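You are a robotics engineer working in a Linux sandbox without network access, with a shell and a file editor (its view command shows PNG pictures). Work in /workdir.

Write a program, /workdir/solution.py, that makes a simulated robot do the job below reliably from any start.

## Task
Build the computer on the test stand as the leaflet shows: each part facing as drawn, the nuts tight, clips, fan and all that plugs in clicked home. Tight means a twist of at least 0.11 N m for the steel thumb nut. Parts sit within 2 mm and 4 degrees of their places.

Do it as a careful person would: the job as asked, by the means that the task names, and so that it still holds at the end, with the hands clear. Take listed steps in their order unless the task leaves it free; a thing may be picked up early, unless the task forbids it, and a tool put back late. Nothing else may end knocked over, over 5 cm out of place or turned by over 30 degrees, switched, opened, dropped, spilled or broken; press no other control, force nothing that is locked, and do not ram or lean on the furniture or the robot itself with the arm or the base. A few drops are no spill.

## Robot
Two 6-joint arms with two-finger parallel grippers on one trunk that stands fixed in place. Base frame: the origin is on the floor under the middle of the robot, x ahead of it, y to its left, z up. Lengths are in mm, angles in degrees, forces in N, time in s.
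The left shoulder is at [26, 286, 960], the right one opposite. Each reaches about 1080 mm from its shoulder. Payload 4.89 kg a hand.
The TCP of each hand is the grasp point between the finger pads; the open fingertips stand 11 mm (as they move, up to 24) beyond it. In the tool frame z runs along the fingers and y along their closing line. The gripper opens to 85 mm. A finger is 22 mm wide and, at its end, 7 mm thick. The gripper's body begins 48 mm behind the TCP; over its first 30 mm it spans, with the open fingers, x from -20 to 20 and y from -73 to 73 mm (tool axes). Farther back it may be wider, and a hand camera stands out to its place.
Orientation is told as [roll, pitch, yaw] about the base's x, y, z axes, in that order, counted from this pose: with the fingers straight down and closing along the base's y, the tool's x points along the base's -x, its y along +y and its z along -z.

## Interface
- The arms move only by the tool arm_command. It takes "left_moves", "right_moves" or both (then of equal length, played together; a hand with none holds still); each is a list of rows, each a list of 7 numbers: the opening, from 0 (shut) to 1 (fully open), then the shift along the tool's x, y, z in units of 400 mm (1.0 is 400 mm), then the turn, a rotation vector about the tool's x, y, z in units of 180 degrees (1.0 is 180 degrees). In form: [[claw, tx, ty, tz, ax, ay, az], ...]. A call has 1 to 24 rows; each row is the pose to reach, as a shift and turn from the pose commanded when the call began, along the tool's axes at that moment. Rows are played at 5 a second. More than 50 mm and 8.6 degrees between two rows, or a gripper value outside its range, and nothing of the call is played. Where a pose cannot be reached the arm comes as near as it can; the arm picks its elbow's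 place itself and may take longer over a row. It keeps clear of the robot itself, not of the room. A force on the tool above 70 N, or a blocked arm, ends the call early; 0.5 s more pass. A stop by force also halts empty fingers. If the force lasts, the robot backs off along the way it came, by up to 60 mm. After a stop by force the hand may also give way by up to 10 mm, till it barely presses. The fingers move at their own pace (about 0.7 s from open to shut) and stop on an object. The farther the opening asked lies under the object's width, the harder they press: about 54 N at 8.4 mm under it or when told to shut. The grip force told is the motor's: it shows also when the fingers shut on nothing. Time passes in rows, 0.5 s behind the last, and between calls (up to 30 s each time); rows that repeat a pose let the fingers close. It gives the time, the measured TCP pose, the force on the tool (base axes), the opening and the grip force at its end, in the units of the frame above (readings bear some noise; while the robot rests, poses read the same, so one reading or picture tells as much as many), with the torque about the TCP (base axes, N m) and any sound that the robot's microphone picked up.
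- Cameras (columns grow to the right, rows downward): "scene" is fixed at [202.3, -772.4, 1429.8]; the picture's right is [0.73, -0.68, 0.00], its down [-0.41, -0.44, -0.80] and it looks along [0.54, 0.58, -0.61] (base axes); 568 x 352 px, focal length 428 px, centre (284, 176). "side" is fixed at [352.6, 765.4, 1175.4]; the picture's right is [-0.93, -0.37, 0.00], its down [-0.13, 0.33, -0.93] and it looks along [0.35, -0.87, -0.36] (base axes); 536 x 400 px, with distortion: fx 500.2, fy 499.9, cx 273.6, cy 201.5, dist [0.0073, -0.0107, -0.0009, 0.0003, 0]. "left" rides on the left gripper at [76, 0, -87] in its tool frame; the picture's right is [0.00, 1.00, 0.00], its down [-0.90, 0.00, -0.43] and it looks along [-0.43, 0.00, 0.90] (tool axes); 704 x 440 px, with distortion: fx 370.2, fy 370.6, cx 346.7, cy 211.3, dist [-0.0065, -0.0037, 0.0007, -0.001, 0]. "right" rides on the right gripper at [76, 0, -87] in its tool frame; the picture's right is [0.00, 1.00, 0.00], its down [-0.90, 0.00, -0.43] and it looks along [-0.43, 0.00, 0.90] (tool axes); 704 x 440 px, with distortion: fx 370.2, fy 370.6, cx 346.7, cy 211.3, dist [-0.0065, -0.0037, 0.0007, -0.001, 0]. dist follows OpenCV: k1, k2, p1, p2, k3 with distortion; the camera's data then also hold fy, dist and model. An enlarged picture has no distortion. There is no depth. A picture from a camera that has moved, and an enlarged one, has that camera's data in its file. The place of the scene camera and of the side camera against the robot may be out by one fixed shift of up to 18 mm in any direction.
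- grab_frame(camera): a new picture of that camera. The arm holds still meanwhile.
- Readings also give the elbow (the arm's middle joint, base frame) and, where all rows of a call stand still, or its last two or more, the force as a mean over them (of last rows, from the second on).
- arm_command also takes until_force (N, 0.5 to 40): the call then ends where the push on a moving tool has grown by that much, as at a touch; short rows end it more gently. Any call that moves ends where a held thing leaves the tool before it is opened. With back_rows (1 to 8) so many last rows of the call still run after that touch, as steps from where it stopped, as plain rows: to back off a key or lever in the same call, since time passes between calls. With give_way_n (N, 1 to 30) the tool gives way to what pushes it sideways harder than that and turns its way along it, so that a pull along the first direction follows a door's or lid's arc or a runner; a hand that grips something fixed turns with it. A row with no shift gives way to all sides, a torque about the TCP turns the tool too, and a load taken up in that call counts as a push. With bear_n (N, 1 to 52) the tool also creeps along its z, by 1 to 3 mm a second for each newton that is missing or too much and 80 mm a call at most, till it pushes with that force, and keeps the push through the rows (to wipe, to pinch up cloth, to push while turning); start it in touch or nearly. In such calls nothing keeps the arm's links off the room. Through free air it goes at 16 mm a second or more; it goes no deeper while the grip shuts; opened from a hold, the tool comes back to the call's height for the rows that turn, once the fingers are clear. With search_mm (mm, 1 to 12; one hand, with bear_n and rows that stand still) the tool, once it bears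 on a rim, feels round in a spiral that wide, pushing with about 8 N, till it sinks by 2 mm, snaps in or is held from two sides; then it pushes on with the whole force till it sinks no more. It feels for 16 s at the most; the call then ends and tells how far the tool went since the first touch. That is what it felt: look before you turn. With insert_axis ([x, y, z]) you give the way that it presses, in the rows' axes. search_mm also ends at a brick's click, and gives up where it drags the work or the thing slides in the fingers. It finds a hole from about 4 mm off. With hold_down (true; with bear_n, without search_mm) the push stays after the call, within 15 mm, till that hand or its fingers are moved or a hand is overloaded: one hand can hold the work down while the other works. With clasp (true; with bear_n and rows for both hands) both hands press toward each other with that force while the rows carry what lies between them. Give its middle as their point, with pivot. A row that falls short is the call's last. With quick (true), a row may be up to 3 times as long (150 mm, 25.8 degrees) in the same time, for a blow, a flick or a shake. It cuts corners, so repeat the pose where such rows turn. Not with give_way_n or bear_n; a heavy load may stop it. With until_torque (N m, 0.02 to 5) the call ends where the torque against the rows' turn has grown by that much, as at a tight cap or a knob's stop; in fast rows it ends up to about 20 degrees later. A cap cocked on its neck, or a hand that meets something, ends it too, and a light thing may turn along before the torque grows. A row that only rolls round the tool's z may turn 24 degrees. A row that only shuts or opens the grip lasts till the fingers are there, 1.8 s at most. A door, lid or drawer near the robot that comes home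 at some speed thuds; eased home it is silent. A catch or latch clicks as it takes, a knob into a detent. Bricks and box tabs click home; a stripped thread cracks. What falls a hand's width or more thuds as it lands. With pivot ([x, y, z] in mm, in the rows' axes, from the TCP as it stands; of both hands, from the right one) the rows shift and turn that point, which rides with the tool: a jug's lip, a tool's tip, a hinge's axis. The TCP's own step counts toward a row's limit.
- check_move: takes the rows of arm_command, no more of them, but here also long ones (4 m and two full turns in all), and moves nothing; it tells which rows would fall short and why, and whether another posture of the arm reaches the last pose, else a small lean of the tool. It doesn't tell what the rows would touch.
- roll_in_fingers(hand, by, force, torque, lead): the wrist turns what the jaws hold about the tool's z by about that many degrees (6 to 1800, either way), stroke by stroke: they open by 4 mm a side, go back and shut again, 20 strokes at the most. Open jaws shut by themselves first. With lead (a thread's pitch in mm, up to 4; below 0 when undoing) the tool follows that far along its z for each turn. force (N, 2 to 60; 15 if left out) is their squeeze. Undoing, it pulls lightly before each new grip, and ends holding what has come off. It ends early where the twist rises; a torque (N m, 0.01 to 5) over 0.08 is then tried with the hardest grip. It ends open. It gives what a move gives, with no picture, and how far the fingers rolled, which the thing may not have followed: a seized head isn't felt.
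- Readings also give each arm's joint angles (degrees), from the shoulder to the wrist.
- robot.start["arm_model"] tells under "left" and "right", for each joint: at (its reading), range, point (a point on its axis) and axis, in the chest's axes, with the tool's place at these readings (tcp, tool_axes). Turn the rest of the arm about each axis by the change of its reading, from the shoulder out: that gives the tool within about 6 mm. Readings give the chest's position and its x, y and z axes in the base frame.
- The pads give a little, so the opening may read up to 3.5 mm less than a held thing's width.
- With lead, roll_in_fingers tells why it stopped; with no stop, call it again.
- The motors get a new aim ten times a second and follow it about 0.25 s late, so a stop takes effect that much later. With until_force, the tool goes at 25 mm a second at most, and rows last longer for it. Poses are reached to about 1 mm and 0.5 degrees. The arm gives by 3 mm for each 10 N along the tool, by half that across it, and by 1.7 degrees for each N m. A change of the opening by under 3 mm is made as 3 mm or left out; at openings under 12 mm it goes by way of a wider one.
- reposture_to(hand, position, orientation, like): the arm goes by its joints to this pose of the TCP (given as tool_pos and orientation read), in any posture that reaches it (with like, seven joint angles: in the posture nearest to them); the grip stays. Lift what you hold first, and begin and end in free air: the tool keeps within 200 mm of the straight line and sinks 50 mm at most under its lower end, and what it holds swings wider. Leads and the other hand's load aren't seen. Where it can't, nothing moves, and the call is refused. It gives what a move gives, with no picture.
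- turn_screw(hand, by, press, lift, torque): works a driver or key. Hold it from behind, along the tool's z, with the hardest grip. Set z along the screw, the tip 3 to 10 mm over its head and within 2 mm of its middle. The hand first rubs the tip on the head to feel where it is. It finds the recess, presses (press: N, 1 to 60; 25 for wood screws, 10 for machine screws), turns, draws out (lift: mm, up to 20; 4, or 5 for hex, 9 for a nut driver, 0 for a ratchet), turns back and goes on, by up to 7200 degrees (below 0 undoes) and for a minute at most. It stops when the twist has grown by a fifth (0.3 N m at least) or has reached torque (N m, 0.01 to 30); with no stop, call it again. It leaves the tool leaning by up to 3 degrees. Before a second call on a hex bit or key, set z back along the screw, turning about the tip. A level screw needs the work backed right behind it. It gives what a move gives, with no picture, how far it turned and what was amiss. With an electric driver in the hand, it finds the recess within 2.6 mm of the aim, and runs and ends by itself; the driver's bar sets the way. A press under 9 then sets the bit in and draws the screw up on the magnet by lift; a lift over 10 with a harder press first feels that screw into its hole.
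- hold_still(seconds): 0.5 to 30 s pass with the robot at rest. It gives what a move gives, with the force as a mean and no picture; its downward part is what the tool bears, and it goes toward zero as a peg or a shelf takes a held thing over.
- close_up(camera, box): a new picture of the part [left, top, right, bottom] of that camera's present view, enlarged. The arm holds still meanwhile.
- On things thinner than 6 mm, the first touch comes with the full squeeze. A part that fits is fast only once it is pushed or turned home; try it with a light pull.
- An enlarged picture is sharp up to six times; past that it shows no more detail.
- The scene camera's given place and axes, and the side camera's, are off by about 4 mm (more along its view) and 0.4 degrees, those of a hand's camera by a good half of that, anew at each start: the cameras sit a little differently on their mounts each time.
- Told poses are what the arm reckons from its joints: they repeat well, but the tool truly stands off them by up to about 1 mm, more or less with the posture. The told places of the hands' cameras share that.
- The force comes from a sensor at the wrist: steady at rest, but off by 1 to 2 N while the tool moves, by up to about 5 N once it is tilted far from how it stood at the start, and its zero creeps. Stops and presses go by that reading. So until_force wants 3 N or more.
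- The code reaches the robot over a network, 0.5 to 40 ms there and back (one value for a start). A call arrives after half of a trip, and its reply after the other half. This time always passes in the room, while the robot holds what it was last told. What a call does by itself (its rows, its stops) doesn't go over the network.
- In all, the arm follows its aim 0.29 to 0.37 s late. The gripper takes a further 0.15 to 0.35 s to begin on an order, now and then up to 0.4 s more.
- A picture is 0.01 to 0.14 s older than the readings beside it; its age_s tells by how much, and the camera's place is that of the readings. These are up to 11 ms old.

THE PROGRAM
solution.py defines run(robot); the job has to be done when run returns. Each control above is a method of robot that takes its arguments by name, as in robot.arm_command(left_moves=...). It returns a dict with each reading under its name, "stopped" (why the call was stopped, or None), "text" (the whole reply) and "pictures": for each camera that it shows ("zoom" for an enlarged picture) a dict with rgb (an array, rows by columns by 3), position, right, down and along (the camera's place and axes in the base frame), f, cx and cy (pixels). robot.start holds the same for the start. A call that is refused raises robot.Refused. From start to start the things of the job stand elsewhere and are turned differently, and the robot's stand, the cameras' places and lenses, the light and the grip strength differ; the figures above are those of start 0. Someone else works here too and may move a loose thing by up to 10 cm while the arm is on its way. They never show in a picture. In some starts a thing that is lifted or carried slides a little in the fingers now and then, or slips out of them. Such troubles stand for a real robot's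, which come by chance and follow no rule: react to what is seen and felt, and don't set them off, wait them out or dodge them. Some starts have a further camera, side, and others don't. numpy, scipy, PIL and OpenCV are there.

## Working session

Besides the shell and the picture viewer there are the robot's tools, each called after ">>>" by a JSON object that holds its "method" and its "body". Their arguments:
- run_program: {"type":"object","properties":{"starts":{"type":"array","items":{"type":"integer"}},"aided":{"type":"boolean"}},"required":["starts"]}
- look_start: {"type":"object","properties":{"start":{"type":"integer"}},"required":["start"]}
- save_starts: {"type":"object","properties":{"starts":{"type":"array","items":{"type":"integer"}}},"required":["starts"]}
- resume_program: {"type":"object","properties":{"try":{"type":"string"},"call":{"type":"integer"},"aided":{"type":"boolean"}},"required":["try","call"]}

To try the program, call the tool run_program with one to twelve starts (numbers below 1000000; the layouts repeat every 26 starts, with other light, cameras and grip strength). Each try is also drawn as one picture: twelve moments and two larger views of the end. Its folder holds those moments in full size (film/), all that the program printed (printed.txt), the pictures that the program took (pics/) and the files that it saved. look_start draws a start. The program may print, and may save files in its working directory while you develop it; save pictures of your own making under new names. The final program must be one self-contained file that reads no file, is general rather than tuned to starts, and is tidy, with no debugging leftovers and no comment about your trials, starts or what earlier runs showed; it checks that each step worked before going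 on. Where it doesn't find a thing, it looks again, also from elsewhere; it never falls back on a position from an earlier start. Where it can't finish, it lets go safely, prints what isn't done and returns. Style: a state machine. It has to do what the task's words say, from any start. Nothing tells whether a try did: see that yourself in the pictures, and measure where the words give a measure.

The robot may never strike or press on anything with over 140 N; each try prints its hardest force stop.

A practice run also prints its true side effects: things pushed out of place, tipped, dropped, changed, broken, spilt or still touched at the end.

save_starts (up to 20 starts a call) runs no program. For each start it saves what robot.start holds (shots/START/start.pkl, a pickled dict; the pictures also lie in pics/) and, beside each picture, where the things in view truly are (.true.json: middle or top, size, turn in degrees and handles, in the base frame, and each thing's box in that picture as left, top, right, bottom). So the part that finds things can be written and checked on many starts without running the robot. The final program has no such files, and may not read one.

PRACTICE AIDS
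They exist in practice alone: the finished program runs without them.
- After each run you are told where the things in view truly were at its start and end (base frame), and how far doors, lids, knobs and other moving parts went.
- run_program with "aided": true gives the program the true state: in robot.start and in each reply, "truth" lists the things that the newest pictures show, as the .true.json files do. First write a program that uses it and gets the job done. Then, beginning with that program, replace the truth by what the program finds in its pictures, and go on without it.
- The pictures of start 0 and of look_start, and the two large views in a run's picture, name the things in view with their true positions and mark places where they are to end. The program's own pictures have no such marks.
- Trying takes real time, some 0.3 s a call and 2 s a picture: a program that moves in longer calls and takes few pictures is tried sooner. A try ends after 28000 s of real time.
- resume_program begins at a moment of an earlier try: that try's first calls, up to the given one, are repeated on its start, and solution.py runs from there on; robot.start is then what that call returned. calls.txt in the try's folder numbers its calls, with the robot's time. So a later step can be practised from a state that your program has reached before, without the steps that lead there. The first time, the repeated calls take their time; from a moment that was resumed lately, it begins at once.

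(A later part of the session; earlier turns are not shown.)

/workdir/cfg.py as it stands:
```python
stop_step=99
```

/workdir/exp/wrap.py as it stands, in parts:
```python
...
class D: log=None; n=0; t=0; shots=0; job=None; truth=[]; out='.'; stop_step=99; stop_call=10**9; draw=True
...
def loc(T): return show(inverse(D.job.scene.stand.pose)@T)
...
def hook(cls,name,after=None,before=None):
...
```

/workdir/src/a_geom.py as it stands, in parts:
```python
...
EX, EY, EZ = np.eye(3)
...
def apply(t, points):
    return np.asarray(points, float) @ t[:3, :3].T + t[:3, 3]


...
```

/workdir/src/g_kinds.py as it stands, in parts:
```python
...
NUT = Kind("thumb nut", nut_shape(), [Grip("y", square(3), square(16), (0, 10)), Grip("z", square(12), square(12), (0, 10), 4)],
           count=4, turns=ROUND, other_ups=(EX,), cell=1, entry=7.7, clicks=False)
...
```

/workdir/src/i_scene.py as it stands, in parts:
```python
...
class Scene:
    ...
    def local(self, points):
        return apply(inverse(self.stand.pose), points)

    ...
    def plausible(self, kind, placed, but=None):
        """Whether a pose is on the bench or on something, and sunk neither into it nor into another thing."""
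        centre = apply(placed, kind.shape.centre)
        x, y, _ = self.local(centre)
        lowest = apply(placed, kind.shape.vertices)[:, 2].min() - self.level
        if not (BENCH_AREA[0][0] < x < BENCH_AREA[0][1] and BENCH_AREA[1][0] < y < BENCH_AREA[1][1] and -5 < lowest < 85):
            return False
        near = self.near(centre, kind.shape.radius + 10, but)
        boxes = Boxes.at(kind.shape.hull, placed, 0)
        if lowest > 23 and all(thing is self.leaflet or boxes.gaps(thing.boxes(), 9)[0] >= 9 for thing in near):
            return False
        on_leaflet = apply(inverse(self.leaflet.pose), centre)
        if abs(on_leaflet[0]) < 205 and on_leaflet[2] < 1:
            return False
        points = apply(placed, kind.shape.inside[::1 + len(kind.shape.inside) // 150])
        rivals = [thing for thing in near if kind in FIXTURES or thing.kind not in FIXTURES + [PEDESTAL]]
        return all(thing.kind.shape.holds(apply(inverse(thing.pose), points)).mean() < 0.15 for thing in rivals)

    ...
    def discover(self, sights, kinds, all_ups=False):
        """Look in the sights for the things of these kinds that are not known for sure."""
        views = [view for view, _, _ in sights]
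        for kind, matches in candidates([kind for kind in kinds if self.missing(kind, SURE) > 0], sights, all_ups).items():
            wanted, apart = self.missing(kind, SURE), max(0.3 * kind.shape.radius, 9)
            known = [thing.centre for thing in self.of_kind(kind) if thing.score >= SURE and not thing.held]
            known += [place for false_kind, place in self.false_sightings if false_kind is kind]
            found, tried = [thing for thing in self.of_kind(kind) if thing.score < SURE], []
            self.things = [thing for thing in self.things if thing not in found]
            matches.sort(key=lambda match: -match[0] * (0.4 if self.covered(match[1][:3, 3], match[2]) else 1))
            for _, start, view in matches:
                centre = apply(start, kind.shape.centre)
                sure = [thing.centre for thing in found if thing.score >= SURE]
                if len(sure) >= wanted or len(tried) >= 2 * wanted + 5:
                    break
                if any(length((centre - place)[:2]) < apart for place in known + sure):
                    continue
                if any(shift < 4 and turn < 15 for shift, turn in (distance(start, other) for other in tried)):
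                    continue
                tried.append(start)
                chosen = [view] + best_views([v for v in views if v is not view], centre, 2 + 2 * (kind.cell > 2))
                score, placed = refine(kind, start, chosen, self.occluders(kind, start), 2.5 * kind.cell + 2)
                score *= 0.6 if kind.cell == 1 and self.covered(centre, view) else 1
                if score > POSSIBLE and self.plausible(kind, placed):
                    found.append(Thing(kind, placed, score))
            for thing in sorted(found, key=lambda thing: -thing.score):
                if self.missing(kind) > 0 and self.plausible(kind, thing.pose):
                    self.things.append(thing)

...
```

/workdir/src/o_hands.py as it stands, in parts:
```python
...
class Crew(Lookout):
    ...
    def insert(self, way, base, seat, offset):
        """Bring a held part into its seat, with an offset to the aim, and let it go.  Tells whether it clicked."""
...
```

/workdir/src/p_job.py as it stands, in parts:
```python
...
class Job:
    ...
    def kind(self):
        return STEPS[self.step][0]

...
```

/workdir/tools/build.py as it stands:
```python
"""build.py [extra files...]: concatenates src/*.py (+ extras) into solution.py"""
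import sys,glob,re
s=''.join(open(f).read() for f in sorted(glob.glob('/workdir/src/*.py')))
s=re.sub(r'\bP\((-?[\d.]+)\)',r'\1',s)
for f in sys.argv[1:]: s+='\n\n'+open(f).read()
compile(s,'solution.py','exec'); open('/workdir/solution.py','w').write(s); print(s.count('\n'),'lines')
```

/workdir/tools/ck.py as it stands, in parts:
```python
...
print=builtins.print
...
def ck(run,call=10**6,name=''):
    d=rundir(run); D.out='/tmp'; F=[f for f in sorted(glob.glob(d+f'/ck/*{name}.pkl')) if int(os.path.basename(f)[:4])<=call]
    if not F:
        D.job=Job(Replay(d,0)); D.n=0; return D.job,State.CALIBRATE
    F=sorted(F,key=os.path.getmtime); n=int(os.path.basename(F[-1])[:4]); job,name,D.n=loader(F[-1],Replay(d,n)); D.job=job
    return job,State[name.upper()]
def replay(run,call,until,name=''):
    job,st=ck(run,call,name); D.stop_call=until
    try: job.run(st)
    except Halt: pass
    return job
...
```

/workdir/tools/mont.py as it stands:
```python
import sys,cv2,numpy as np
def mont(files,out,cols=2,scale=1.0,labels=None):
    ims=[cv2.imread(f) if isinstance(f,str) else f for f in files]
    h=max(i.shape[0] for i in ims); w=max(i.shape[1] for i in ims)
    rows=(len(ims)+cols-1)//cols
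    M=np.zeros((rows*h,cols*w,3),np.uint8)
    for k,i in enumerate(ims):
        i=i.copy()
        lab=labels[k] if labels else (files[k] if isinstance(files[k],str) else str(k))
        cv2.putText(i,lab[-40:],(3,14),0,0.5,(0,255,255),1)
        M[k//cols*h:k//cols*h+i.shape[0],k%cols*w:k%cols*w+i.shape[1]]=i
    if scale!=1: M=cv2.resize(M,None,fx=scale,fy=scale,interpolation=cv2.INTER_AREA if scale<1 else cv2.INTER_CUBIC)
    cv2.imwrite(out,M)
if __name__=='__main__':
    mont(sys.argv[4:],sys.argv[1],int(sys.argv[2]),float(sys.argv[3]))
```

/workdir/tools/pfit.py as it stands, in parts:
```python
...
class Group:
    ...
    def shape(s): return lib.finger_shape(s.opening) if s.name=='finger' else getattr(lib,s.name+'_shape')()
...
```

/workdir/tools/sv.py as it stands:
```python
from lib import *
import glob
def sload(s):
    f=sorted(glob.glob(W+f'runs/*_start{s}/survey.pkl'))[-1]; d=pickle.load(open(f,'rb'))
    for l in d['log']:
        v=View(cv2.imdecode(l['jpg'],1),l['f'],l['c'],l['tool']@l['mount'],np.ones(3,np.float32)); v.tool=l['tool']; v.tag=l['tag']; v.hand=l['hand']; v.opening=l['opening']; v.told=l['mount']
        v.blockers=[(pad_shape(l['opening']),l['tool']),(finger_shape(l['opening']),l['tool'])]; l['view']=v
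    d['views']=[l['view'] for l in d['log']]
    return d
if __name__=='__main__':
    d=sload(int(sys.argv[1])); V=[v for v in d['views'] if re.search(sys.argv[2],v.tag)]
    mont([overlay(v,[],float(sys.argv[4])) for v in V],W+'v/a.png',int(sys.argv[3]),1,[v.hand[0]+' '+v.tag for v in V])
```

```bash
cd /workdir && cat src/e_fit.py; cat tools/t_det.py
```

```text
# ----------------------------------------------------------------------------
# Pictures, and fitting shapes to their edges.
# ----------------------------------------------------------------------------

DARK, BRIGHT = math.log(55), math.log(220)


def colour_features(rgb):
    """Log brightness, and two colour ratios that shading leaves alone."""
    logs = np.log(np.maximum(np.asarray(rgb, np.float32), 0) + np.float32(12))
    red, green, blue = logs[..., 0], logs[..., 1], logs[..., 2]
    return np.stack([(red + green + blue) / 3, red - green, (red + green) / 2 - blue], -1)


class View:
    """One undistorted picture with its camera; camera is the pose of right, down and along."""

    def __init__(self, rgb, focal, centre, camera, gain):
        self.rgb, self.focal, self.centre, self.camera, self.gain = rgb, focal, np.asarray(centre, float), camera, gain
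        self.height, self.width = rgb.shape[:2]
        self.blockers = []
        self.tool = None

    @property
    def position(self):
        return self.camera[:3, 3]

    def project(self, points):
        local = (np.asarray(points, float) - self.position) @ self.camera[:3, :3]
        depth = local[..., 2]
        return self.centre + self.focal * local[..., :2] / np.maximum(depth, 1.0)[..., None], depth

    def rays(self, pixels):
        flat = (np.asarray(pixels, float) - self.centre) / self.focal
        return np.concatenate([flat, np.ones(flat.shape[:-1] + (1,))], -1) @ self.camera[:3, :3].T

    def on_level(self, pixels, level):
        rays = self.rays(pixels)
        return self.position + rays * ((level - self.position[2]) / np.minimum(rays[..., 2:], -1e-3))

    def holds(self, pixels, border=0):
        return ((pixels[..., 0] >= border) & (pixels[..., 0] <= self.width - 1 - border)
                & (pixels[..., 1] >= border) & (pixels[..., 1] <= self.height - 1 - border))

    def _finger_mask(self):
        """Every fourth pixel that the own fingers hide."""
        mask = np.zeros((self.height // 4 + 1, self.width // 4 + 1), np.uint8)
        for shape, placed in self.blockers:
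            for solid in shape.solids:
                corners = np.clip(self.project(apply(placed, solid.vertices))[0] / 4, -5000, 5000)
                cv2.fillConvexPoly(mask, cv2.convexHull(corners.astype(np.int32)), 1)
        return cv2.dilate(mask, np.ones((3, 3))) > 0

    def behind_fingers(self, pixels):
        cells = (np.clip(pixels, 0, (self.width - 1, self.height - 1)) / 4).astype(int)
        return self._finger_mask[cells[..., 1], cells[..., 0]]

    def scale_at(self, point):
        """Pixels to the millimetre at a point."""
        return self.focal / max(float((point - self.position) @ self.camera[:3, 2]), 20.0)

    def features(self, stride):
        balanced = self.rgb * self.gain
        glare = cv2.inRange(self.rgb, (235, 235, 235), (255, 255, 255)) > 0
        balanced[glare] = 255 * np.min(self.gain)
        return colour_features(cv2.GaussianBlur(balanced, (0, 0), 0.8 * stride))

    def grain(self, stride):
        """The size of feature steps that noise makes."""
        rows = self.features(stride)[::8]
        return float(np.percentile(np.linalg.norm(rows[:, 2 * stride:] - rows[:, :-2 * stride], axis=2), 50))

    def sample(self, pixels, stride=1):
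        grid = pixels.astype(np.float32).reshape(len(pixels), -1, 2)
        values = cv2.remap(self.features(stride), grid, None, cv2.INTER_LINEAR, borderMode=cv2.BORDER_REPLICATE)
        return values.reshape(pixels.shape[:-1] + (3,))


def expected_features(colour, normal):
    """Features of a surface colour under light from above, and how much its shade, gloss and tint may vary."""
    lit = np.clip(normal[..., 2:], 0, 1)
    shade = 1.7 - 0.7 * lit
    glossy, deep = (np.all(colour == special, -1, keepdims=True) for special in (STEEL, HOLE))
    return np.concatenate([colour_features(colour * (0.62 + 0.38 * lit)), shade, 0.3 * glossy, shade + 5 * deep], -1)


def colour_match(seen, expected):
    """From 1 for a colour as expected down to 0."""
    brightness, warm, yellow, shade, gloss, slack = (expected[..., k] for k in range(6))
    tint = np.hypot(warm, yellow)
    scale = np.clip((seen[..., 1] * warm + seen[..., 2] * yellow) / np.maximum(tint ** 2, 1e-3), 0.6, 1.3)
    off_colour = ((seen[..., 1] - scale * warm) ** 2 + (seen[..., 2] - scale * yellow) ** 2) / (0.1 * (slack + tint)) ** 2
    gap = np.abs(np.clip(seen[..., 0], DARK, BRIGHT) - np.clip(brightness, DARK, BRIGHT))
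    off_brightness = (np.maximum((gap - gloss) / shade - 0.15, 0) / 0.33) ** 2
    return np.exp(-0.5 * np.minimum(off_colour + off_brightness, 30))


class EdgeSamples:
    """Points on the edges that a placed shape shows in a view, with the evidence found across each."""

    def __init__(self, shape, placed, view, reach, others=(), budget=500, region=None):
        self.view = view
        pixels_per_mm = view.scale_at(apply(placed, shape.centre) if region is None else region[0])
        self.stride = int(min(4, max(1, math.ceil(reach * pixels_per_mm / 16))))
        self._place(shape, placed, budget, region)
        if len(self.points):
            self._keep_visible([(shape, placed)] + list(others) + view.blockers)
        self.count = len(self.points)
        if self.count:
            self._measure(int(min(24, max(4, reach * pixels_per_mm / self.stride))))

    def _place(self, shape, placed, budget, region):
        view = self.view
        eye = apply(inverse(placed), view.position)
        facing = np.einsum("efk,ek->ef", shape.edge_normals, eye - shape.edge_ends.mean(1)) > 0
        edges = np.flatnonzero(np.where(shape.edge_smooth, facing[:, 0] != facing[:, 1], facing.any(1)))
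        ends = apply(placed, shape.edge_ends[edges])
        pixels, _ = view.project(ends)
        lengths = np.minimum(np.linalg.norm(pixels[:, 1] - pixels[:, 0], axis=1), 4000)
        bounds = np.r_[0, np.cumsum(lengths)]
        marks = np.arange(1.0, bounds[-1], 3.0)
        which = np.searchsorted(bounds, marks) - 1
        share = (marks - bounds[which]) / lengths[which]
        tangents = (ends[:, 1] - ends[:, 0])[which]
        points = ends[which, 0] + share[:, None] * tangents
        pixels, depth = view.project(points)
        keep = view.holds(pixels, 4) & (depth > 20)
        if region is not None:
            keep &= np.linalg.norm(points - region[0], axis=1) < region[1]
        keep = np.flatnonzero(keep)
        keep = keep[::max(1, len(keep) // (2 * budget))]
        self.edge, self.share = edges[which[keep]], share[keep]
        self.points, self.pixels, self.depth = points[keep], pixels[keep], depth[keep]
        along = view.project(self.points + tangents[keep] * 1e-3)[0] - self.pixels
        along /= np.maximum(np.linalg.norm(along, axis=1, keepdims=True), 1e-12)
        self.across = np.column_stack([-along[:, 1], along[:, 0]])

    def _keep_visible(self, bodies):
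        count = len(self.points)
        gap = 1.5 * self.stride
        sides = np.vstack([self.pixels - gap * self.across, self.pixels + gap * self.across])
        depth, owner, colour, normal = trace(bodies, self.view, sides)
        expected = expected_features(colour, normal).reshape(2, count, -1)
        depth, owner, normal = depth.reshape(2, count), owner.reshape(2, count), normal.reshape(2, count, 3)
        slack = 0.4 + 5 * gap * self.depth / self.view.focal
        behind = np.minimum(depth - self.depth, 1e3)
        keep = (behind.min(0) > -slack) & ((np.abs(behind) < slack) & (owner == 0)).any(0)
        known = owner >= 0
        change = np.linalg.norm((expected[0] - expected[1])[:, :3], axis=1)
        crease = np.sum(normal[0] * normal[1], axis=1) < 0.9
        keep &= ~known.all(0) | (change > 0.08) | crease | (behind.max(0) > 2 * slack + 1)
        self.clear = np.where(known.all(0), np.clip(change / 0.35, 0.25, 1.0), 1.0)[keep]
        self.expected, self.known = expected[:, keep], known[:, keep]
        for name in ("edge", "share", "points", "pixels", "depth", "across"):
            setattr(self, name, getattr(self, name)[keep])

    def _measure(self, steps):
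        """Score each place along each sample's cross line as that sample's edge."""
        stride, rim = self.stride, 3
        line = np.arange(-steps - rim, steps + rim + 1) * float(stride)
        along = np.column_stack([self.across[:, 1], -self.across[:, 0]])[:, None] * stride
        pixels = self.pixels[:, None] + line[None, :, None] * self.across[:, None]
        profile = sum(self.view.sample(pixels + k * along, stride) for k in (-1.5, 0, 1.5)) / 3
        slope = np.linalg.norm(profile[:, 2:] - profile[:, :-2], axis=2)[:, rim - 2:len(line) - rim]
        before, here, after = slope[:, :-2], slope[:, 1:-1], slope[:, 2:]
        peak = (here >= before) & (here > after)
        self.offsets = line[rim:-rim] + stride * peak * 0.5 * (before - after) / np.minimum(before - 2 * here + after, -1e-6)
        floor = 0.02 + 2 * self.view.grain(stride)
        strength = here ** 2 / (here ** 2 + (1.5 * floor) ** 2) * (here > floor)
        sides = (profile[:, :-2 * rim], profile[:, 2 * rim:])
        match = [colour_match(side, self.expected[k][:, None]) for k, side in enumerate(sides)]
        for k in (0, 1):
            other = colour_match(sides[k], self.expected[1 - k][:, None])
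            match[k] = np.where(self.known[k][:, None], match[k], 1 - 0.4 * other)
        self.scores = peak * strength * (0.05 + 0.95 * match[0] * match[1]) * self.view.holds(pixels[:, rim:-rim], 2)

    def pixel_gradient(self):
        """Change of each sample's place along its cross line for a shift of its point."""
        camera = self.view.camera[:3, :3]
        flat = (self.pixels - self.view.centre) / self.view.focal
        local = np.column_stack([self.across, -np.sum(self.across * flat, axis=1)])
        return (local * (self.view.focal / self.depth)[:, None]) @ camera.T

    def jacobian(self, pivot):
        """The same for a shift of the shape and a turn, in degrees, about a pivot."""
        gradient = self.pixel_gradient()
        return np.hstack([gradient, np.radians(np.cross(self.points - pivot, gradient))])

    def pull(self, predicted, spread):
        """Where each sample's edge most likely lies, and how sure that is."""
        near = self.scores * np.exp(-0.5 * ((self.offsets - predicted[:, None]) / spread) ** 2)
        total = near.sum(1)
        return (near * self.offsets).sum(1) / np.maximum(total, 1e-9), self.clear * total / (total + 0.25)

    def agreement(self, tolerance):
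        """For each sample, the score of an edge within the tolerance, in pixels, of its place."""
        return (self.scores * (np.abs(self.offsets) <= tolerance)).max(1)


def moved(placed, change, pivot):
    """The pose after a change of a shift and a turn about a pivot."""
    turn = rot_from_vector(change[3:])
    return pose(pivot + change[:3] + turn @ (placed[:3, 3] - pivot), turn @ placed[:3, :3])


def change_between(start, end, pivot):
    """The change that moved() needs to take start to end."""
    step = end @ inverse(start)
    return np.r_[apply(step, pivot) - pivot, rot_vector(step)]


def stiffness(shift, turn, axes=None):
    """Information matrix for spreads along and about the given axes (the base's by default)."""
    axes = np.eye(3) if axes is None else axes[:3, :3]
    matrix = np.zeros((6, 6))
    for block, spread in ((slice(0, 3), shift), (slice(3, 6), turn)):
        matrix[block, block] = axes @ np.diag(np.broadcast_to(np.asarray(spread, float), 3) ** -2.0) @ axes.T
    return matrix


def anneal(terms, information, bias, first_spread):
    """Solve for the change that lays samples on edges; terms are (samples, jacobian), spreads in mm."""
    change = np.zeros(len(bias))
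    matrix = information
    for spread in np.geomspace(first_spread, first_spread / 3.5, 6):
        matrix, target = information.copy(), bias.copy()
        for samples, jacobian in terms:
            pixels = max(spread * samples.view.focal / float(np.median(samples.depth)), 0.9 * samples.stride)
            found, sureness = samples.pull(jacobian @ change, pixels)
            weight = sureness / pixels ** 2 * min(1.0, 60.0 / samples.count)
            matrix += jacobian.T @ (jacobian * weight[:, None])
            target += jacobian.T @ (weight * found)
        change = np.linalg.solve(matrix, target)
    return change, matrix


class Fit:
    """The result of fitting: the pose, the share of edges confirmed, and the spread left in mm and degrees."""

    def __init__(self, placed, quality, count, spread):
        self.pose, self.quality, self.count, self.spread = placed, quality, count, spread


def fit_shape(shape, start, views, reach, prior=None, others=(), region=None, budget=500, finest=0.6):
    """Lay a shape's edges on those in the views, from a start that is within reach (mm).

    prior is (pose, information); region is (point, radius) and limits the edges used.
    """
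    anchor, information = prior if prior is not None else (start, stiffness(3 * reach, 12))
    placed, matrix = start, information
    reaches = [reach]
    while reaches[-1] > finest:
        reaches.append(max(reaches[-1] * 0.5, finest))
    for reach in reaches:
        pivot = apply(placed, shape.centre) if region is None else region[0]
        found = [EdgeSamples(shape, placed, view, reach, others, budget, region) for view in views]
        terms = [(samples, samples.jacobian(pivot)) for samples in found if samples.count > 3]
        bias = information @ change_between(placed, anchor, pivot)
        change, matrix = anneal(terms, information, bias, 0.6 * reach)
        placed = moved(placed, change, pivot)
    quality, count = edge_quality(shape, placed, views, others, region, budget, finest / 2)
    return Fit(placed, quality, count, np.sqrt(np.diag(np.linalg.inv(matrix))))


def edge_quality(shape, placed, views, others=(), region=None, budget=500, tolerance=0.3):
    """The share of a placed shape's edges that the views confirm, and the number of samples behind that."""
    total = weight = 0.0
    for view in views:
        samples = EdgeSamples(shape, placed, view, tolerance, others, budget, region)
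        if samples.count:
            pixels = max(1.2, tolerance * view.focal / float(np.median(samples.depth)))
            total += float(samples.clear @ np.minimum(samples.agreement(pixels) / 0.5, 1))
            weight += float(samples.clear.sum())
    return total / max(weight, 1.0), int(weight)


def colour_quality(shape, placed, views, others=()):
    """How well the faces of a placed shape show their colours, from 0 to 1; small patches count much."""
    colours, matches = [np.zeros((0, 3))], [np.zeros(0)]
    for view in views:
        corners = np.clip(view.project(apply(placed, shape.corners))[0], 0, (view.width - 1, view.height - 1))
        xs, ys = np.linspace(corners.min(0), corners.max(0), 36).T
        pixels = np.stack(np.meshgrid(xs, ys), -1).reshape(-1, 2)
        _, owner, colour, normal = trace([(shape, placed)] + list(others) + view.blockers, view, pixels)
        seen = owner == 0
        if seen.any() and np.ptp(corners, axis=0).min() > 2:
            colours.append(colour[seen])
            matches.append(colour_match(view.sample(pixels[seen], 1), expected_features(colour[seen], normal[seen])))
    _, patch, sizes = np.unique(np.concatenate(colours), axis=0, return_inverse=True, return_counts=True)
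    if not len(sizes):
        return 0.0
    means = np.bincount(patch.ravel(), np.concatenate(matches)) / sizes
    return float(np.exp(np.average(np.log(0.1 + 0.9 * means), weights=np.sqrt(sizes))))
from sv import *
import os
class A: pass
NAMES={'mainboard':'mainboard','thumb nut':'nut','processor':'processor','storage stick':'stick','cooler':'finned','cooler clip':'clip','fan':'fan','memory module':'memory','power module':'power','network card':'network','graphics card':'graphics','diagnostic card':'diagnostic','beeper':'beeper','coin cell':'cell'}
def prep(s):
    d=sload(s); f=f'/workdir/v/cal{s}.pkl'
    C=pickle.load(open(f,'rb')) if os.path.exists(f) else {}
    for h in('left','right'):
        V=[v for v in d['views'] if v.hand==h]
        if h not in C:
            a=A(); a.told_mount=a.mount=V[0].told
            pads=[v for v in V if v.tag.startswith('pads')]; cal=[v for v in V if v.tag.startswith('cal')]
            g=bench_gain(cal or [v for v in V if v.tag.startswith('s')],d['B']); B=d['B']
            for v in V: v.gain=g
            if cal: B=calibrate(a,pads,cal,fit_shape(STAND.shape,B,cal,30,finest=4).pose,(8,5,3,2,1.2,0.8))
            C[h]=(g,a.mount,B if cal else None)
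        for v in V: v.gain=C[h][0]; v.camera=v.tool@C[h][1]
    pickle.dump(C,open(f,'wb'))
    d['stand']=C['right'][2] if s!=9 else C['left'][2]; d['C']=C
    Wd=d['B']@inverse(pose([865,-120,740],rot(EZ,-90)))
    d['sights']=[(v,apply(Wd,[*map(float,v.tag[1:].split('_')[:2]),746]),125) for v in d['views'] if v.tag.startswith('s')]
    return d
def draw(d,scene,res=1.0):
    S=d['stand']; xs=np.arange(-560,600,res); ys=np.arange(310,-280,-res)
    P=apply(S,np.stack([np.repeat(xs[None],len(ys),0),np.repeat(ys[:,None],len(xs),1),np.full((len(ys),len(xs)),8.)],-1))
    out=np.zeros(P.shape,np.uint8); best=np.full(P.shape[:2],1e9)
    for v,m,_ in d['sights']:
        px,dep=v.project(P); sc=length(P-m); ok=v.holds(px,2)&~v.behind_fingers(px)&(dep>0)&(sc<best)
        im=cv2.remap(overlay(v,[t.body for t in scene.things if length(t.centre-m)<200+t.kind.shape.radius],1,1),px.astype(np.float32),None,cv2.INTER_LINEAR); out[ok]=im[ok]; best[ok]=sc[ok]
    for t in scene.things:
        x,y,z=scene.local(t.centre); cv2.putText(out,f'{t.kind.name[:4]}{t.score:.2f}',(int((x+560)/res),int((310-y)/res)-10),0,.4,(0,255,255))
    return out
if __name__=='__main__':
  ims=[]
  for s in map(int,sys.argv[2:]):
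    d=prep(s); t=time.process_time(); sc=Scene(d['stand'])
    sc.discover(d['sights'],PARTS[:1]+FIXTURES+PARTS[1:]); t1=time.process_time()-t
    m1=[k.name for k in PARTS if sc.missing(k)]
    sc.discover(d['sights'],PARTS,True); t2=time.process_time()-t
    errs=[]
    for tr in d['truth']:
        ks=[k for k in PARTS if NAMES[k.name] in tr['name']]
        if not ks: continue
        e=min([length(t.centre-tr['centre']) for t in sc.of_kind(ks[0])] or [999])
        if e>3: errs.append((ks[0].name,round(float(e)),tr['centre']))
    print(s,f'{t1:.1f} {t2:.1f}','miss1',m1,'miss',[k.name for k in PARTS+FIXTURES if sc.missing(k)],'low',[(t.kind.name,round(t.score,2)) for t in sc.things if t.score<0.42],'err',errs,flush=True)
    pickle.dump((d['stand'],[(t.kind.name,t.pose,t.score) for t in sc.things[1:]]),open(f'/workdir/v/scene{s}.pkl','wb'))
    if sys.argv[1]=='d': ims.append(draw(d,sc))
  if ims: mont(ims,W+'v/a.png',1,1,sys.argv[2:])
```

```bash
cd /workdir && cat src/d_models.py; ls runs/029_start2 runs/029_start2/ck; grep -n "discovered\|^\[.*\] [A-Z]" runs/029_start2/log.txt | cut -c1-600 | head -30
```

```text
# ----------------------------------------------------------------------------
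# The parts.  Each part's axes are the board's once it is fitted; its origin is the middle of what plugs in.
# Colours are given for a picture that is balanced so that the bench top is mid grey.
# ----------------------------------------------------------------------------

BENCH = (128, 128, 128)
BLACK = (58, 58, 58)
HOLE = (35, 35, 35)
WHITE = (205, 203, 200)
PLATE = (180, 181, 178)
STEEL = (155, 155, 155)
ALUMINIUM = (175, 180, 184)
BRASS = (155, 130, 75)
GOLD = (175, 142, 60)
YELLOW = (210, 180, 56)
ORANGE = (205, 118, 56)
COPPER = (160, 100, 68)
WOOD = (175, 140, 95)
WOOD_SHADE = (95, 68, 45)
BOARD_BLUE = (68, 88, 114)
CLIP_BLUE = (61, 105, 175)
SLOT_RED = (185, 68, 63)
SLOT_GREEN = (72, 144, 86)
SLOT_PURPLE = (117, 80, 160)
CARD_RED = (135, 65, 62)
CARD_GREEN = (55, 100, 65)
CARD_PURPLE = (95, 68, 128)
CARD_GOLD = (140, 115, 48)
MEMORY_GREEN = (48, 122, 78)
CHIP_GREEN = (52, 80, 64)
PAD_GREY = (110, 110, 112)
FINGER_GREY = (55, 55, 57)

BOARD_THICKNESS = 2.4
BOARD_HOLES = list(itertools.product((-103.0, 103.0), (-83.0, 83.0)))
PROCESSOR_AT = (-22, 48)
STUDS_AT = [(-68, 48), (24, 48)]
STICK_AT = (-40, -2)
MEMORY_AT = [(52, 12), (73, 12)]
POWER_AT = (100, 5)
NETWORK_AT = (-50, -31)
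GRAPHICS_AT = (-25, -56)
DIAGNOSTIC_AT = (-40, -84)
CELL_AT = (28, -83)
BEEPER_AT = (70, -78)


def square(size):
    return about(0, size)


def slab(centre, size, zs, colour):
    return box(about(centre[0], size[0]), about(centre[1], size[1]), zs, colour)


def decal(level):
    return level - 0.03, level + 0.03


def board_shape():
    solids = [box(square(226), square(186), (-BOARD_THICKNESS, 0), BOARD_BLUE),
              box((-113, -89), (-5, 60.1), (0, 27.2), ALUMINIUM),
              slab(PROCESSOR_AT, (45, 45), (0, 3), BLACK),
              extrude("z", decal(0), [(-58, 14), (-44.6, 14), (-58, 27.4)], YELLOW),
              slab(STICK_AT, (76, 18), (0, 1), BLACK),
              box((-86, -82.8), about(STICK_AT[1], 22.2), (0, 6.3), ORANGE),
              slab((25, -13), (22, 22), (0, 3), BLACK),
              cylinder("z", (0, 6.6), BEEPER_AT, 13.2, WHITE),
              cylinder("z", decal(6.6), BEEPER_AT, 5.6, (90, 90, 90))]
    for hole in BOARD_HOLES:
        solids += [cylinder("z", decal(0), hole, 12.1, WHITE), cylinder("z", decal(0.03), hole, 5.1, HOLE)]
    for centre in STUDS_AT:
        solids += [cylinder("z", (0, 12.1), centre, 10.1, BRASS, sides=6),
                   cylinder("z", (12.1, 26.4), centre, 5.1, STEEL),
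                   cylinder("z", (26.4, 27.9), centre, 5.1, STEEL, 2.5)]
    solids += socket(PROCESSOR_AT, (38.3, 38.3), (45.2, 45.2), (3, 6.5), (1.2, 1.4), WHITE, (10.4, 10.4))
    solids += socket(STICK_AT, (81, 23), (86, 28), (0, 5.4), (1, 1.1), BLACK, (7.4, 7.4))
    solids += socket(POWER_AT, (7.8, 50.8), (13.7, 56.7), (0, 6.5), (1.0, 1.0), WHITE)
    solids.append(slab(POWER_AT, (7.8, 50.8), (0, 0.6), BLACK))
    for centre in MEMORY_AT:
        solids += socket(centre, (2.6, 134), (8.5, 142), (0, 6.4), (1, 1), BLACK)
        solids += [wall("x", about(centre[0], 8.5), centre[1] + sign * 67.0, centre[1] + sign * 71, (6.4, 16.1),
                        (2.0, 2.0), colour) for sign, colour in ((-1, WHITE), (1, BLACK))]
    for centre, length, colour in ((NETWORK_AT, 26.7, SLOT_GREEN), (GRAPHICS_AT, 80.7, SLOT_RED),
                                   (DIAGNOSTIC_AT, 40.7, SLOT_PURPLE), (CELL_AT, 10.7, YELLOW)):
        solids += socket(centre, (length, 2.6), (length + 5.8, 8.6), (0, 6.45), (1, 1), colour)
    solids += [slab((25 + k * 3.4, -13), (1.7, 22), (3, 17.2), BLACK) for k in range(-3, 4)]
    solids += [cylinder("z", (0, 8.5), (12 * k - 66, 86), 6.5, STEEL, sides=16) for k in range(8)]
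    solids += [slab((-80, y), (8, 8), (0, 5.1), BLACK) for y in (18, 30, 66)]
    return Shape(solids)


def stand_shape():
    """The test stand; its origin lies on the bench under the middle of the four studs."""
    solids = [box(square(249.6), (-104.7, 104.2), (4.8, 6), PLATE), box((-122, -118), (-14, 69), (6, 52), ORANGE)]
    for hole in BOARD_HOLES:
        solids += [cylinder("z", (6, 18), hole, 10, BRASS, sides=6), cylinder("z", (18, 26.6), hole, 4.05, STEEL),
                   cylinder("z", (26.6, 28.1), hole, 4.05, STEEL, 2)]
    return Shape(solids)


def nut_shape():
    return Shape([cylinder("z", (0, 10), (0, 0), 16.1, STEEL), cylinder("z", (-0.03, 10.03), (0, 0), 4.4, HOLE, sides=16)])


def processor_shape():
    return Shape([box(square(37.5), square(37.5), (0, 1.3), CHIP_GREEN),
                  box(square(33.1), square(33.1), (1.3, 4.6), WHITE),
                  extrude("z", decal(4.6), [(-15.9, -15.9), (-3, -15.9), (-15.9, -3)], YELLOW)])


def stick_shape():
    return Shape([box((-40, -32), square(22.1), (0, 9.7), ORANGE), box((-32, 40), square(22.1), (0, 6.9), BLACK)]
                 + [box((-32, 40), about(4 * k - 10, 2.15), (6.9, 9.7), BLACK) for k in range(6)])


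def cooler_shape():
    solids = [box(square(29.8), square(29.8), (0, 3), COPPER), box(square(58.1), square(58.1), (3, 6.7), ALUMINIUM)]
    solids += [box(about(3.55 * k, 1.3), square(58.1), (6.7, 32.1), ALUMINIUM) for k in range(-8, 9)]
    for sign in (-1, 1):
        solids += [box((sign * 29, sign * 54.1), square(16.15), (3, 6.1), ALUMINIUM),
                   slab((sign * 46, 0), (5.95, 5.95), (2.97, 6.13), (90, 90, 90))]
    return Shape(solids + socket((0, 0), (50.9, 50.9), (58, 58), (32.1, 36.1), (1.5, 1.5), BLACK, (10.5, 10.5)))


def clip_shape():
    return Shape([cylinder("z", (0, 33), (0, 0), 13, CLIP_BLUE), cylinder("z", (33, 34), (0, 0), 13, CLIP_BLUE, 11),
                  cylinder("z", decal(0), (0, 0), 5.8, (14, 38, 76), sides=16)])


def fan_shape():
    return Shape([box(square(50.1), square(50.1), (0, 15), BLACK),
                  cylinder("z", (-0.03, 15.03), (0, 0), 46, (85, 85, 82)),
                  cylinder("z", decal(15.03), (0, 0), 19, WHITE)])


def memory_shape():
    return Shape([box(square(1.9), square(133.4), (0, 5.9), GOLD),
                  box(square(6.35), (-54, 66.7), (5.9, 31), MEMORY_GREEN),
                  box(square(6.35), (-66.7, -54), (5.9, 31), WHITE)])


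def power_shape():
    return Shape([box(square(6.7), square(50.1), (0, 6.1), WHITE), box(square(10.6), square(52.2), (6.1, 14.1), WHITE),
                  box((-3.1, -1.1), square(52.1), (14.1, 38), CARD_GOLD),
                  box(decal(-3.1), square(44.4), (17.7, 34.1), WHITE)]
                 + [cylinder("z", (14.1, 35), (2, y), 5.9, COPPER if y < 0 else BLACK, sides=16)
                    for y in (-20, -12, 4, 12, 20)])


def card_solids(plug, length, height, colour):
    """What the cards share: plug, board, the black strip over the plug and the bracket."""
    return [box(square(plug), square(2), (0, 5.7), GOLD),
            box(square(length), square(2), (5.7, height - 0.2), colour),
            box(square(length - 8), square(6.3), (5.7, 9.3), BLACK),
            box((-length / 2 - 1.6, -length / 2), (-9.1, 3.1), (6.1, height), ALUMINIUM)]


def network_shape():
    return Shape(card_solids(26, 70.3, 43.7, CARD_GREEN) + [box((-35.1, -15), (-8.1, -1), (17.5, 33.4), STEEL),
                                                            box((0, 14), (-2.6, -1), (19.8, 33.2), BLACK)])


def graphics_shape():
    return Shape(card_solids(80.3, 120.3, 57.6, CARD_RED) + [box((-55.2, 56), (-5.1, -1), (8, 53.2), SLOT_RED),
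                                                             box((-13, 29), (-12, -5.1), (9.6, 51.6), BLACK)])


def diagnostic_shape():
    return Shape(card_solids(40.2, 70.3, 39.7, CARD_PURPLE) + [box((0, 26.1), (-5, -1), (17.7, 35.4), BLACK)])


def cell_shape():
    return Shape([box(square(10), square(2), (0, 5.7), GOLD), box(square(14.1), square(6.1), (5.7, 10.3), WHITE),
                  cylinder("y", square(4.4), (0, 19.7), 20.8, YELLOW, sides=32)])


def beeper_shape():
    return Shape([cylinder("z", (0, 1), (0, 0), 2.7, GOLD, 5, sides=16), cylinder("z", (1, 6.1), (0, 0), 5, GOLD, sides=16),
                  cylinder("z", (6.1, 17.4), (0, 0), 12.5, BLACK)])


def rack_shape():
    slots = (((-43, 89), (81, 3)), ((-43, 39), (27, 3)), ((-43, -9), (41, 3)), ((76, -84), (8, 51)))
    return Shape([box(square(230), square(240), (0, 13.5), WOOD)]
                 + [slab(centre, size, decal(13.5), WOOD_SHADE) for centre, size in slots])


def block_shape():
    return Shape([box(square(185), square(92), (0, 12), WOOD)]
                 + [slab((x, 23), (size, size), decal(12), WOOD_SHADE) for x, size in ((-70, 14), (-25, 14), (20, 6))])


def rest_shape():
    return Shape([slab((x, 0), (18, 160), (0, 14), WOOD) for x in (-73, 73)] + [slab((0, 0), (128, 20), (0, 14), WOOD)])


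def pedestal_shape():
    return Shape([box(square(46), square(46), (0, 4), WOOD), box(square(28), square(28), (4, 12.5), BLACK)])


def leaflet_shape():
    """The leaflet on its backing; its origin is the middle of its lower edge."""
    return Shape([box(square(420), (0, 300), (-4, 0), WHITE)])


def fingertip_reach(opening):
    """How far the fingertips stand beyond the TCP."""
    return np.sqrt(57.5 ** 2 - (opening / 2 - 5.7) ** 2) - 33.2


def pad_shape(opening):
    """The two finger pads, in the tool's frame."""
    tip, half, radius, length = fingertip_reach(opening), 10.95, 4.75, 37.35
    arc = [(half - radius + radius * math.cos(a), tip - radius + radius * math.sin(a))
           for a in np.radians(np.linspace(0, 90, 7))]
    outline = [(half, tip - length)] + arc + [(-x, z) for x, z in arc[::-1]] + [(-half, tip - length)]
    face, rubber = opening / 2, 1.53
    solids = []
    for sign in (-1, 1):
        solids += [extrude("y", (sign * face, sign * (face + rubber)), outline, FINGER_GREY, True),
                   extrude("y", (sign * (face + rubber), sign * (face + 6.6)), outline, PAD_GREY, True)]
    return Shape(solids)


def finger_shape(opening):
    """The fingers behind the pads, as far as they stand in the own camera's way."""
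    tip, face = fingertip_reach(opening), opening / 2
    profile = [(6.6, -38), (6.6, -6.2), (11.6, -6.2), (13.9, -11.2), (13.9, -38)]
    knuckle = [(2, -56), (1.2, -37.5), (15, -37.5), (47 - 0.14 * opening, -48), (47 - 0.14 * opening, -56)]
    return Shape([extrude("x", square(width), [(sign * (face + y), tip + z) for y, z in outline], FINGER_GREY)
                  for sign in (-1, 1) for width, outline in ((14.4, profile), (27, knuckle))])
runs/029_start2:
calls.txt
ck
film
film.png
log.txt
o
pics
printed.txt
replies.pkl
solution.py
start.pkl

runs/029_start2/ck:
0081_choose.pkl
0085_choose.pkl
0093_choose.pkl
0098_choose.pkl
0108_choose.pkl
0146_choose.pkl
0154_choose.pkl
0193_choose.pkl
0193_locate.pkl
0203_carry.pkl
0208_choose.pkl
0208_locate.pkl
0222_choose.pkl
0222_locate.pkl
0233_carry.pkl
0254_choose.pkl
0254_locate.pkl
0268_carry.pkl
0278_tighten.pkl
1:[0] CALIBRATE  step 0 t=0 cpu=1 
5:[39] SURVEY  step 0 t=67 cpu=3 
6:[81]   discovered [('mainboard', 0.49, [-275, 21, 29]), ('rack', 0.61, [275, -7, 7]), ('block', 0.87, [-285, -159, 6]), ('graphics card', 0.51, [22, -48, 12]), ('network card', 0.65, [425, -195, 2]), ('cooler', 0.7, [-20, -201, 20]), ('fan', 0.57, [88, -189, 6]), ('memory module', 0.43, [372, 25, 22]), ('memory module', 0.37, [334, 25, 22]), ('power module', 0.54, [287, -203, 4]), ('storage stick', 0.54, [187, -160, 7]), ('processor', 0.41, [-124, -174, 15]), ('cooler clip', 0.82, [-353, -96, 7]), ('cooler clip', 0.74, [-148, -114, 7]), ('coin cell', 0.44, [233, -65, 23]), ('beeper', 0.61, [
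7:[81]   discovered [('diagnostic card', 0.23, [399, -23, 7]), ('thumb nut', 0.38, [162, 116, 10])] missing []
8:[81]   discovered [] missing []
9:[81] CHOOSE  step 0 t=145 cpu=17 
12:[85] CHOOSE diagnostic card step 0 t=165 cpu=18 
14:[89] SEARCH  step 0 t=173 cpu=19 
15:[93]   discovered [] missing ['memory module']
16:[93] CHOOSE  step 0 t=181 cpu=20 
18:[98] CHOOSE processor step 0 t=196 cpu=20 
20:[103] SEARCH  step 0 t=212 cpu=21 
21:[108]   discovered [('thumb nut', 0.68, [90, 158, 38])] missing ['memory module']
22:[108] CHOOSE  step 0 t=221 cpu=22 
23:[108] SEARCH  step 0 t=221 cpu=22 
24:[146]   discovered [('memory module', 0.21, [333, 54, 22])] missing []
25:[146] CHOOSE  step 0 t=280 cpu=25 
27:[150] SEARCH  step 0 t=291 cpu=26 
28:[154]   discovered [] missing ['memory module']
29:[154] CHOOSE  step 0 t=299 cpu=27 
30:[154] SEARCH  step 0 t=299 cpu=27 
31:[193]   discovered [] missing ['memory module']
32:[193] CHOOSE  step 0 t=360 cpu=30 
33:[193] LOCATE graphics card step 0 t=360 cpu=30 
36:[197] PICK graphics card step 0 t=370 cpu=30 
39:[201]   feel {'until_force': 6} False [-0.5 -0.6 -0. ] F [0.6 0.6 0. ]
42:[203] CARRY graphics card step 0 t=382 cpu=31 
43:[203] PUT_DOWN graphics card step 0 t=382 cpu=31 r29/t0/w57 in part [-2.5 11.9 28.7][ -90.    0. -180.]
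44:[205]   feel {'until_force': 4.0} True [-0.3  1.1  9.2] F [ 1.  -0.3  0.1]
45:[208] CHOOSE graphics card step 0 t=393 cpu=31 
```

```bash
cd /workdir && export OMP_NUM_THREADS=1 && cat > /tmp/t1.py <<'E'
exec(open('/workdir/tools/ck.py').read())
def a(r,x,kind,start,views,others,reach,thorough=False):
    if kind is NUT: print('  refine',loc(start),'->',round(r[0],2),loc(r[1]),D.job.scene.plausible(kind,r[1]))
hook(globals(),'refine',a)
def c(r,x,kinds,sights,*a):
    if NUT in r: print('cands',[(round(float(s),2),np.round(D.job.scene.local(p[:3,3])).astype(int).tolist()) for s,p,v in r[NUT][:30]])
hook(globals(),'candidates',c)
replay('029_start2',0,81)
E
python /tmp/t1.py 2>&1 | cut -c1-1500
```

```text
[0] CALIBRATE  step 0 t=0 cpu=1 
[27]   calib left 3 [-0.2 -2.8  3.2][-0.1  0.2 -0.1] stand [ 864.7 -119.9  740.8][  0.  -0. -90.] gain [152. 151. 156.]
[39]   calib right 3 [0.6 1.4 1.2][ 0.1 -0.1 -0.5] stand [ 864.5 -120.1  740.9][  0.   0. -90.] gain [166. 171. 180.]
[39]   stand [ 864.6 -120.   740.9][  0.   0. -90.] leaflet [-12.  128.4   3.3][58.2 -0.4 -1.4]
[39] SURVEY  step 0 t=67 cpu=3 
cands [(0.87, [-307, -99, 6]), (0.86, [-447, -180, 6]), (0.85, [-203, -60, 6]), (0.84, [-149, -235, 6]), (0.83, [-207, -59, 6]), (0.82, [-308, -95, 6]), (0.74, [-378, 103, 6]), (0.72, [-171, -62, 6]), (0.71, [-378, 104, 6]), (0.69, [-378, -63, 6]), (0.69, [-172, -62, 6]), (0.68, [-172, 104, 6]), (0.66, [-378, -63, 6]), (0.64, [31, -200, 6]), (0.62, [25, -200, 6]), (0.6, [-71, -200, 6]), (0.59, [-64, -200, 6]), (0.53, [103, -191, 6]), (0.52, [-175, 4, 6]), (0.52, [-247, 62, 6]), (0.51, [-47, -229, 6]), (0.51, [104, -194, 6]), (0.51, [-37, -228, 6]), (0.5, [97, -203, 6]), (0.5, [-214, -100, 6]), (0.49, [2, -230, 6]), (0.48, [77, -203, 6]), (0.48, [87, -206, 6]), (0.48, [-47,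 -178, 6]), (0.48, [99, -202, 6])]
  refine [-307.  -99.    6.][ 0.  0. 90.] -> 0.63 [-305.7  -95.6   -1.2][-4.9 -7.1 87.7] True
  refine [-447. -180.    6.][ 0.  0. 90.] -> 0.71 [-446.8 -180.3   -1.1][ 0.5  1.6 92.5] True
  refine [-149. -235.    6.][ 0.  0. 90.] -> 0.64 [-148.2 -237.2   -0.7][ 0.5  4.1 89.3] True
  refine [-205.  -91.    6.][ 0.  0. 90.] -> 0.14 [-205.8  -92.3   13.4][14.4 10.6 92.3] True
  refine [-176.  174.    6.][ 0.  0. 90.] -> 0.27 [-175.3  169.2    5.5][11.  23.1 97.1] False
  refine [ -57. -190.    6.][ 0.  0. 90.] -> 0.16 [ -54.1 -189.8    1.7][-6.7 -2.  92.4] True
  refine [-2. 19. 10.][ 0.  0. 90.] -> 0.44 [-3.1 22.3  4.2][ 3.   3.5 85.6] False
  refine [-2. 23.  6.][ 0.  0. 90.] -> 0.45 [-2.8 22.1  4.5][ 2.7  3.1 91.5] False
  refine [414.  15.   6.][ 0.  0. 90.] -> 0.16 [411.8  19.7   8.4][  0.9 -19.6  93. ] True
  refine [-203.  -60.    6.][ 0.  0. 90.] -> 0.0 [-203.  -60.    6.][ 0.  0. 90.] False
  refine [ 22. 107.   6.][ 0.  0. 90.] -> 0.12 [ 26.4 111.2   9.4][ -4.4 -19.9  94.8] True
  refine [101. -78.   6.][ 0.  0. 90.] -> 0.08 [103.3 -76.6   6.3][ 0.6 -5.2 92.4] False
  refine [-207.  -59.    6.][ 0.  0. 90.] -> 0.0 [-207.  -59.    6.][ 0.  0. 90.] False
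[81]   discovered [('mainboard', 0.49, [-275, 21, 29]), ('rack', 0.61, [275, -7, 7]), ('block', 0.87, [-285, -159, 6]), ('graphics card', 0.51, [22, -48, 12]), ('network card', 0.65, [425, -195, 2]), ('cooler', 0.7, [-20, -201, 20]), ('fan', 0.57, [88, -189, 6]), ('memory module', 0.43, [372, 25, 22]), ('memory module', 0.37, [334, 25, 22]), ('power module', 0.54, [287, -203, 4]), ('storage stick', 0.54, [187, -160, 7]), ('processor', 0.41, [-124, -174, 15]), ('cooler clip', 0.82, [-353, -96, 7]), ('cooler clip', 0.74, [-148, -114, 7]), ('coin cell', 0.44, [233, -65, 23]), ('beeper', 0.61, [-206, -98, 6]), ('thumb nut', 0.71, [-447, -180, 4]), ('thumb nut', 0.64, [-148, -237, 4]), ('thumb nut', 0.63, [-306, -96, 4])] missing ['diagnostic card', 'thumb nut']
cands [(0.87, [-307, -99, 6]), (0.86, [-447, -180, 6]), (0.85, [-203, -60, 6]), (0.84, [-149, -235, 6]), (0.83, [-207, -59, 6]), (0.82, [-308, -95, 6]), (0.74, [-378, 103, 6]), (0.74, [-13, -180, 14]), (0.72, [-3, -180, 14]), (0.72, [-171, -62, 6]), (0.72, [-78, -200, 14]), (0.71, [-378, 104, 6]), (0.71, [31, -199, 14]), (0.71, [-23, -180, 14]), (0.7, [-60, -203, 14]), (0.7, [20, -200, 14]), (0.7, [-50, -225, 14]), (0.69, [-378, -63, 6]), (0.69, [-172, -62, 6]), (0.69, [-40, -224, 14]), (0.69, [34, -202, 14]), (0.68, [-22, -226, 14]), (0.68, [-21, -181, 14]), (0.68, [-172, 104, 6]), (0.67, [-2, -185, 14]), (0.66, [-41, -183, 14]), (0.66, [-33, -190, 14]), (0.66, [-378, -63, 6]), (0.65, [-3, -227, 14]), (0.64, [31, -200, 6])]
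  refine [ -78.  -199.6   14. ][-172.7  -90.     0. ] -> 0.33 [ -75.5 -200.1   12.4][  -3.8  -66.1 -175. ] True
  refine [-179.1  176.9   14. ][128.9 -90.    0. ] -> 0.22 [-177.8  175.1   18.9][ -8.  -75.7 134.2] False
  refine [-559.5 -140.3   14. ][-26.7 -90.    0. ] -> 0.12 [-560.2 -139.9   15.8][-47.  -85.4  26.6] False
  refine [165.1 116.9  14. ][ 99.7 -90.    0. ] -> 0.38 [161.6 120.8  12. ][171.5 -65.4 -80.1] True
  refine [117.6 -98.   14. ][-94.9 -90.    0. ] -> 0.23 [118.  -98.5  10.7][  21.7  -83.1 -113.5] True
  refine [-569.2 -183.5   14. ][-17. -90.   0.] -> 0.18 [-568.2 -182.5   19.9][ 17.9 -78.  -24.5] False
  refine [ -28. -106.   18.][ 90. -90.   0.] -> 0.14 [ -32.8 -104.6   -3.7][148.8 -89.3 -58.6] False
[81]   discovered [('diagnostic card', 0.23, [399, -23, 7]), ('thumb nut', 0.38, [162, 116, 10])] missing []
[81]   discovered [] missing []
[81] CHOOSE  step 0 t=145 cpu=17 
```

```bash
cd /workdir && export OMP_NUM_THREADS=1 && python - <<'E'
import sys; sys.path.insert(0,'tools'); from ed import *
sub('i_scene.py',"points = apply(placed, kind.shape.inside[::1 + len(kind.shape.inside) // 150])","points = apply(placed, kind.shape.inside[::1 + len(kind.shape.inside) // 150]) + 2.5 * EZ * bool(kind.grips)")
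sub('i_scene.py',"len(tried) >= 2 * wanted + 5","len(tried) >= 3 * wanted + 6")
E
python tools/build.py exp/wrap.py && python /tmp/t1.py 2>&1 | grep discovered | cut -c1-1500; free -m; du -sh runs
```

```text
2906 lines
[81]   discovered [('mainboard', 0.49, [-275, 21, 29]), ('rack', 0.61, [275, -7, 7]), ('block', 0.87, [-285, -159, 6]), ('graphics card', 0.51, [22, -48, 12]), ('network card', 0.65, [425, -195, 2]), ('cooler', 0.7, [-20, -201, 20]), ('fan', 0.57, [88, -189, 6]), ('memory module', 0.43, [372, 25, 22]), ('memory module', 0.37, [334, 25, 22]), ('power module', 0.54, [287, -203, 4]), ('storage stick', 0.54, [187, -160, 7]), ('processor', 0.41, [-124, -174, 15]), ('cooler clip', 0.82, [-353, -96, 7]), ('cooler clip', 0.74, [-148, -114, 7]), ('coin cell', 0.44, [233, -65, 23]), ('beeper', 0.61, [-206, -98, 6]), ('thumb nut', 0.71, [-447, -180, 4]), ('thumb nut', 0.64, [-148, -237, 4]), ('thumb nut', 0.63, [-306, -96, 4]), ('thumb nut', 0.44, [-3, 23, 9])] missing ['diagnostic card']
[81]   discovered [('diagnostic card', 0.23, [399, -23, 7])] missing []
[81]   discovered [] missing []
               total        used        free      shared  buff/cache   available
Mem:            3984         339        3527          13         343        3645
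Swap:              0           0           0
1.8G	runs
```

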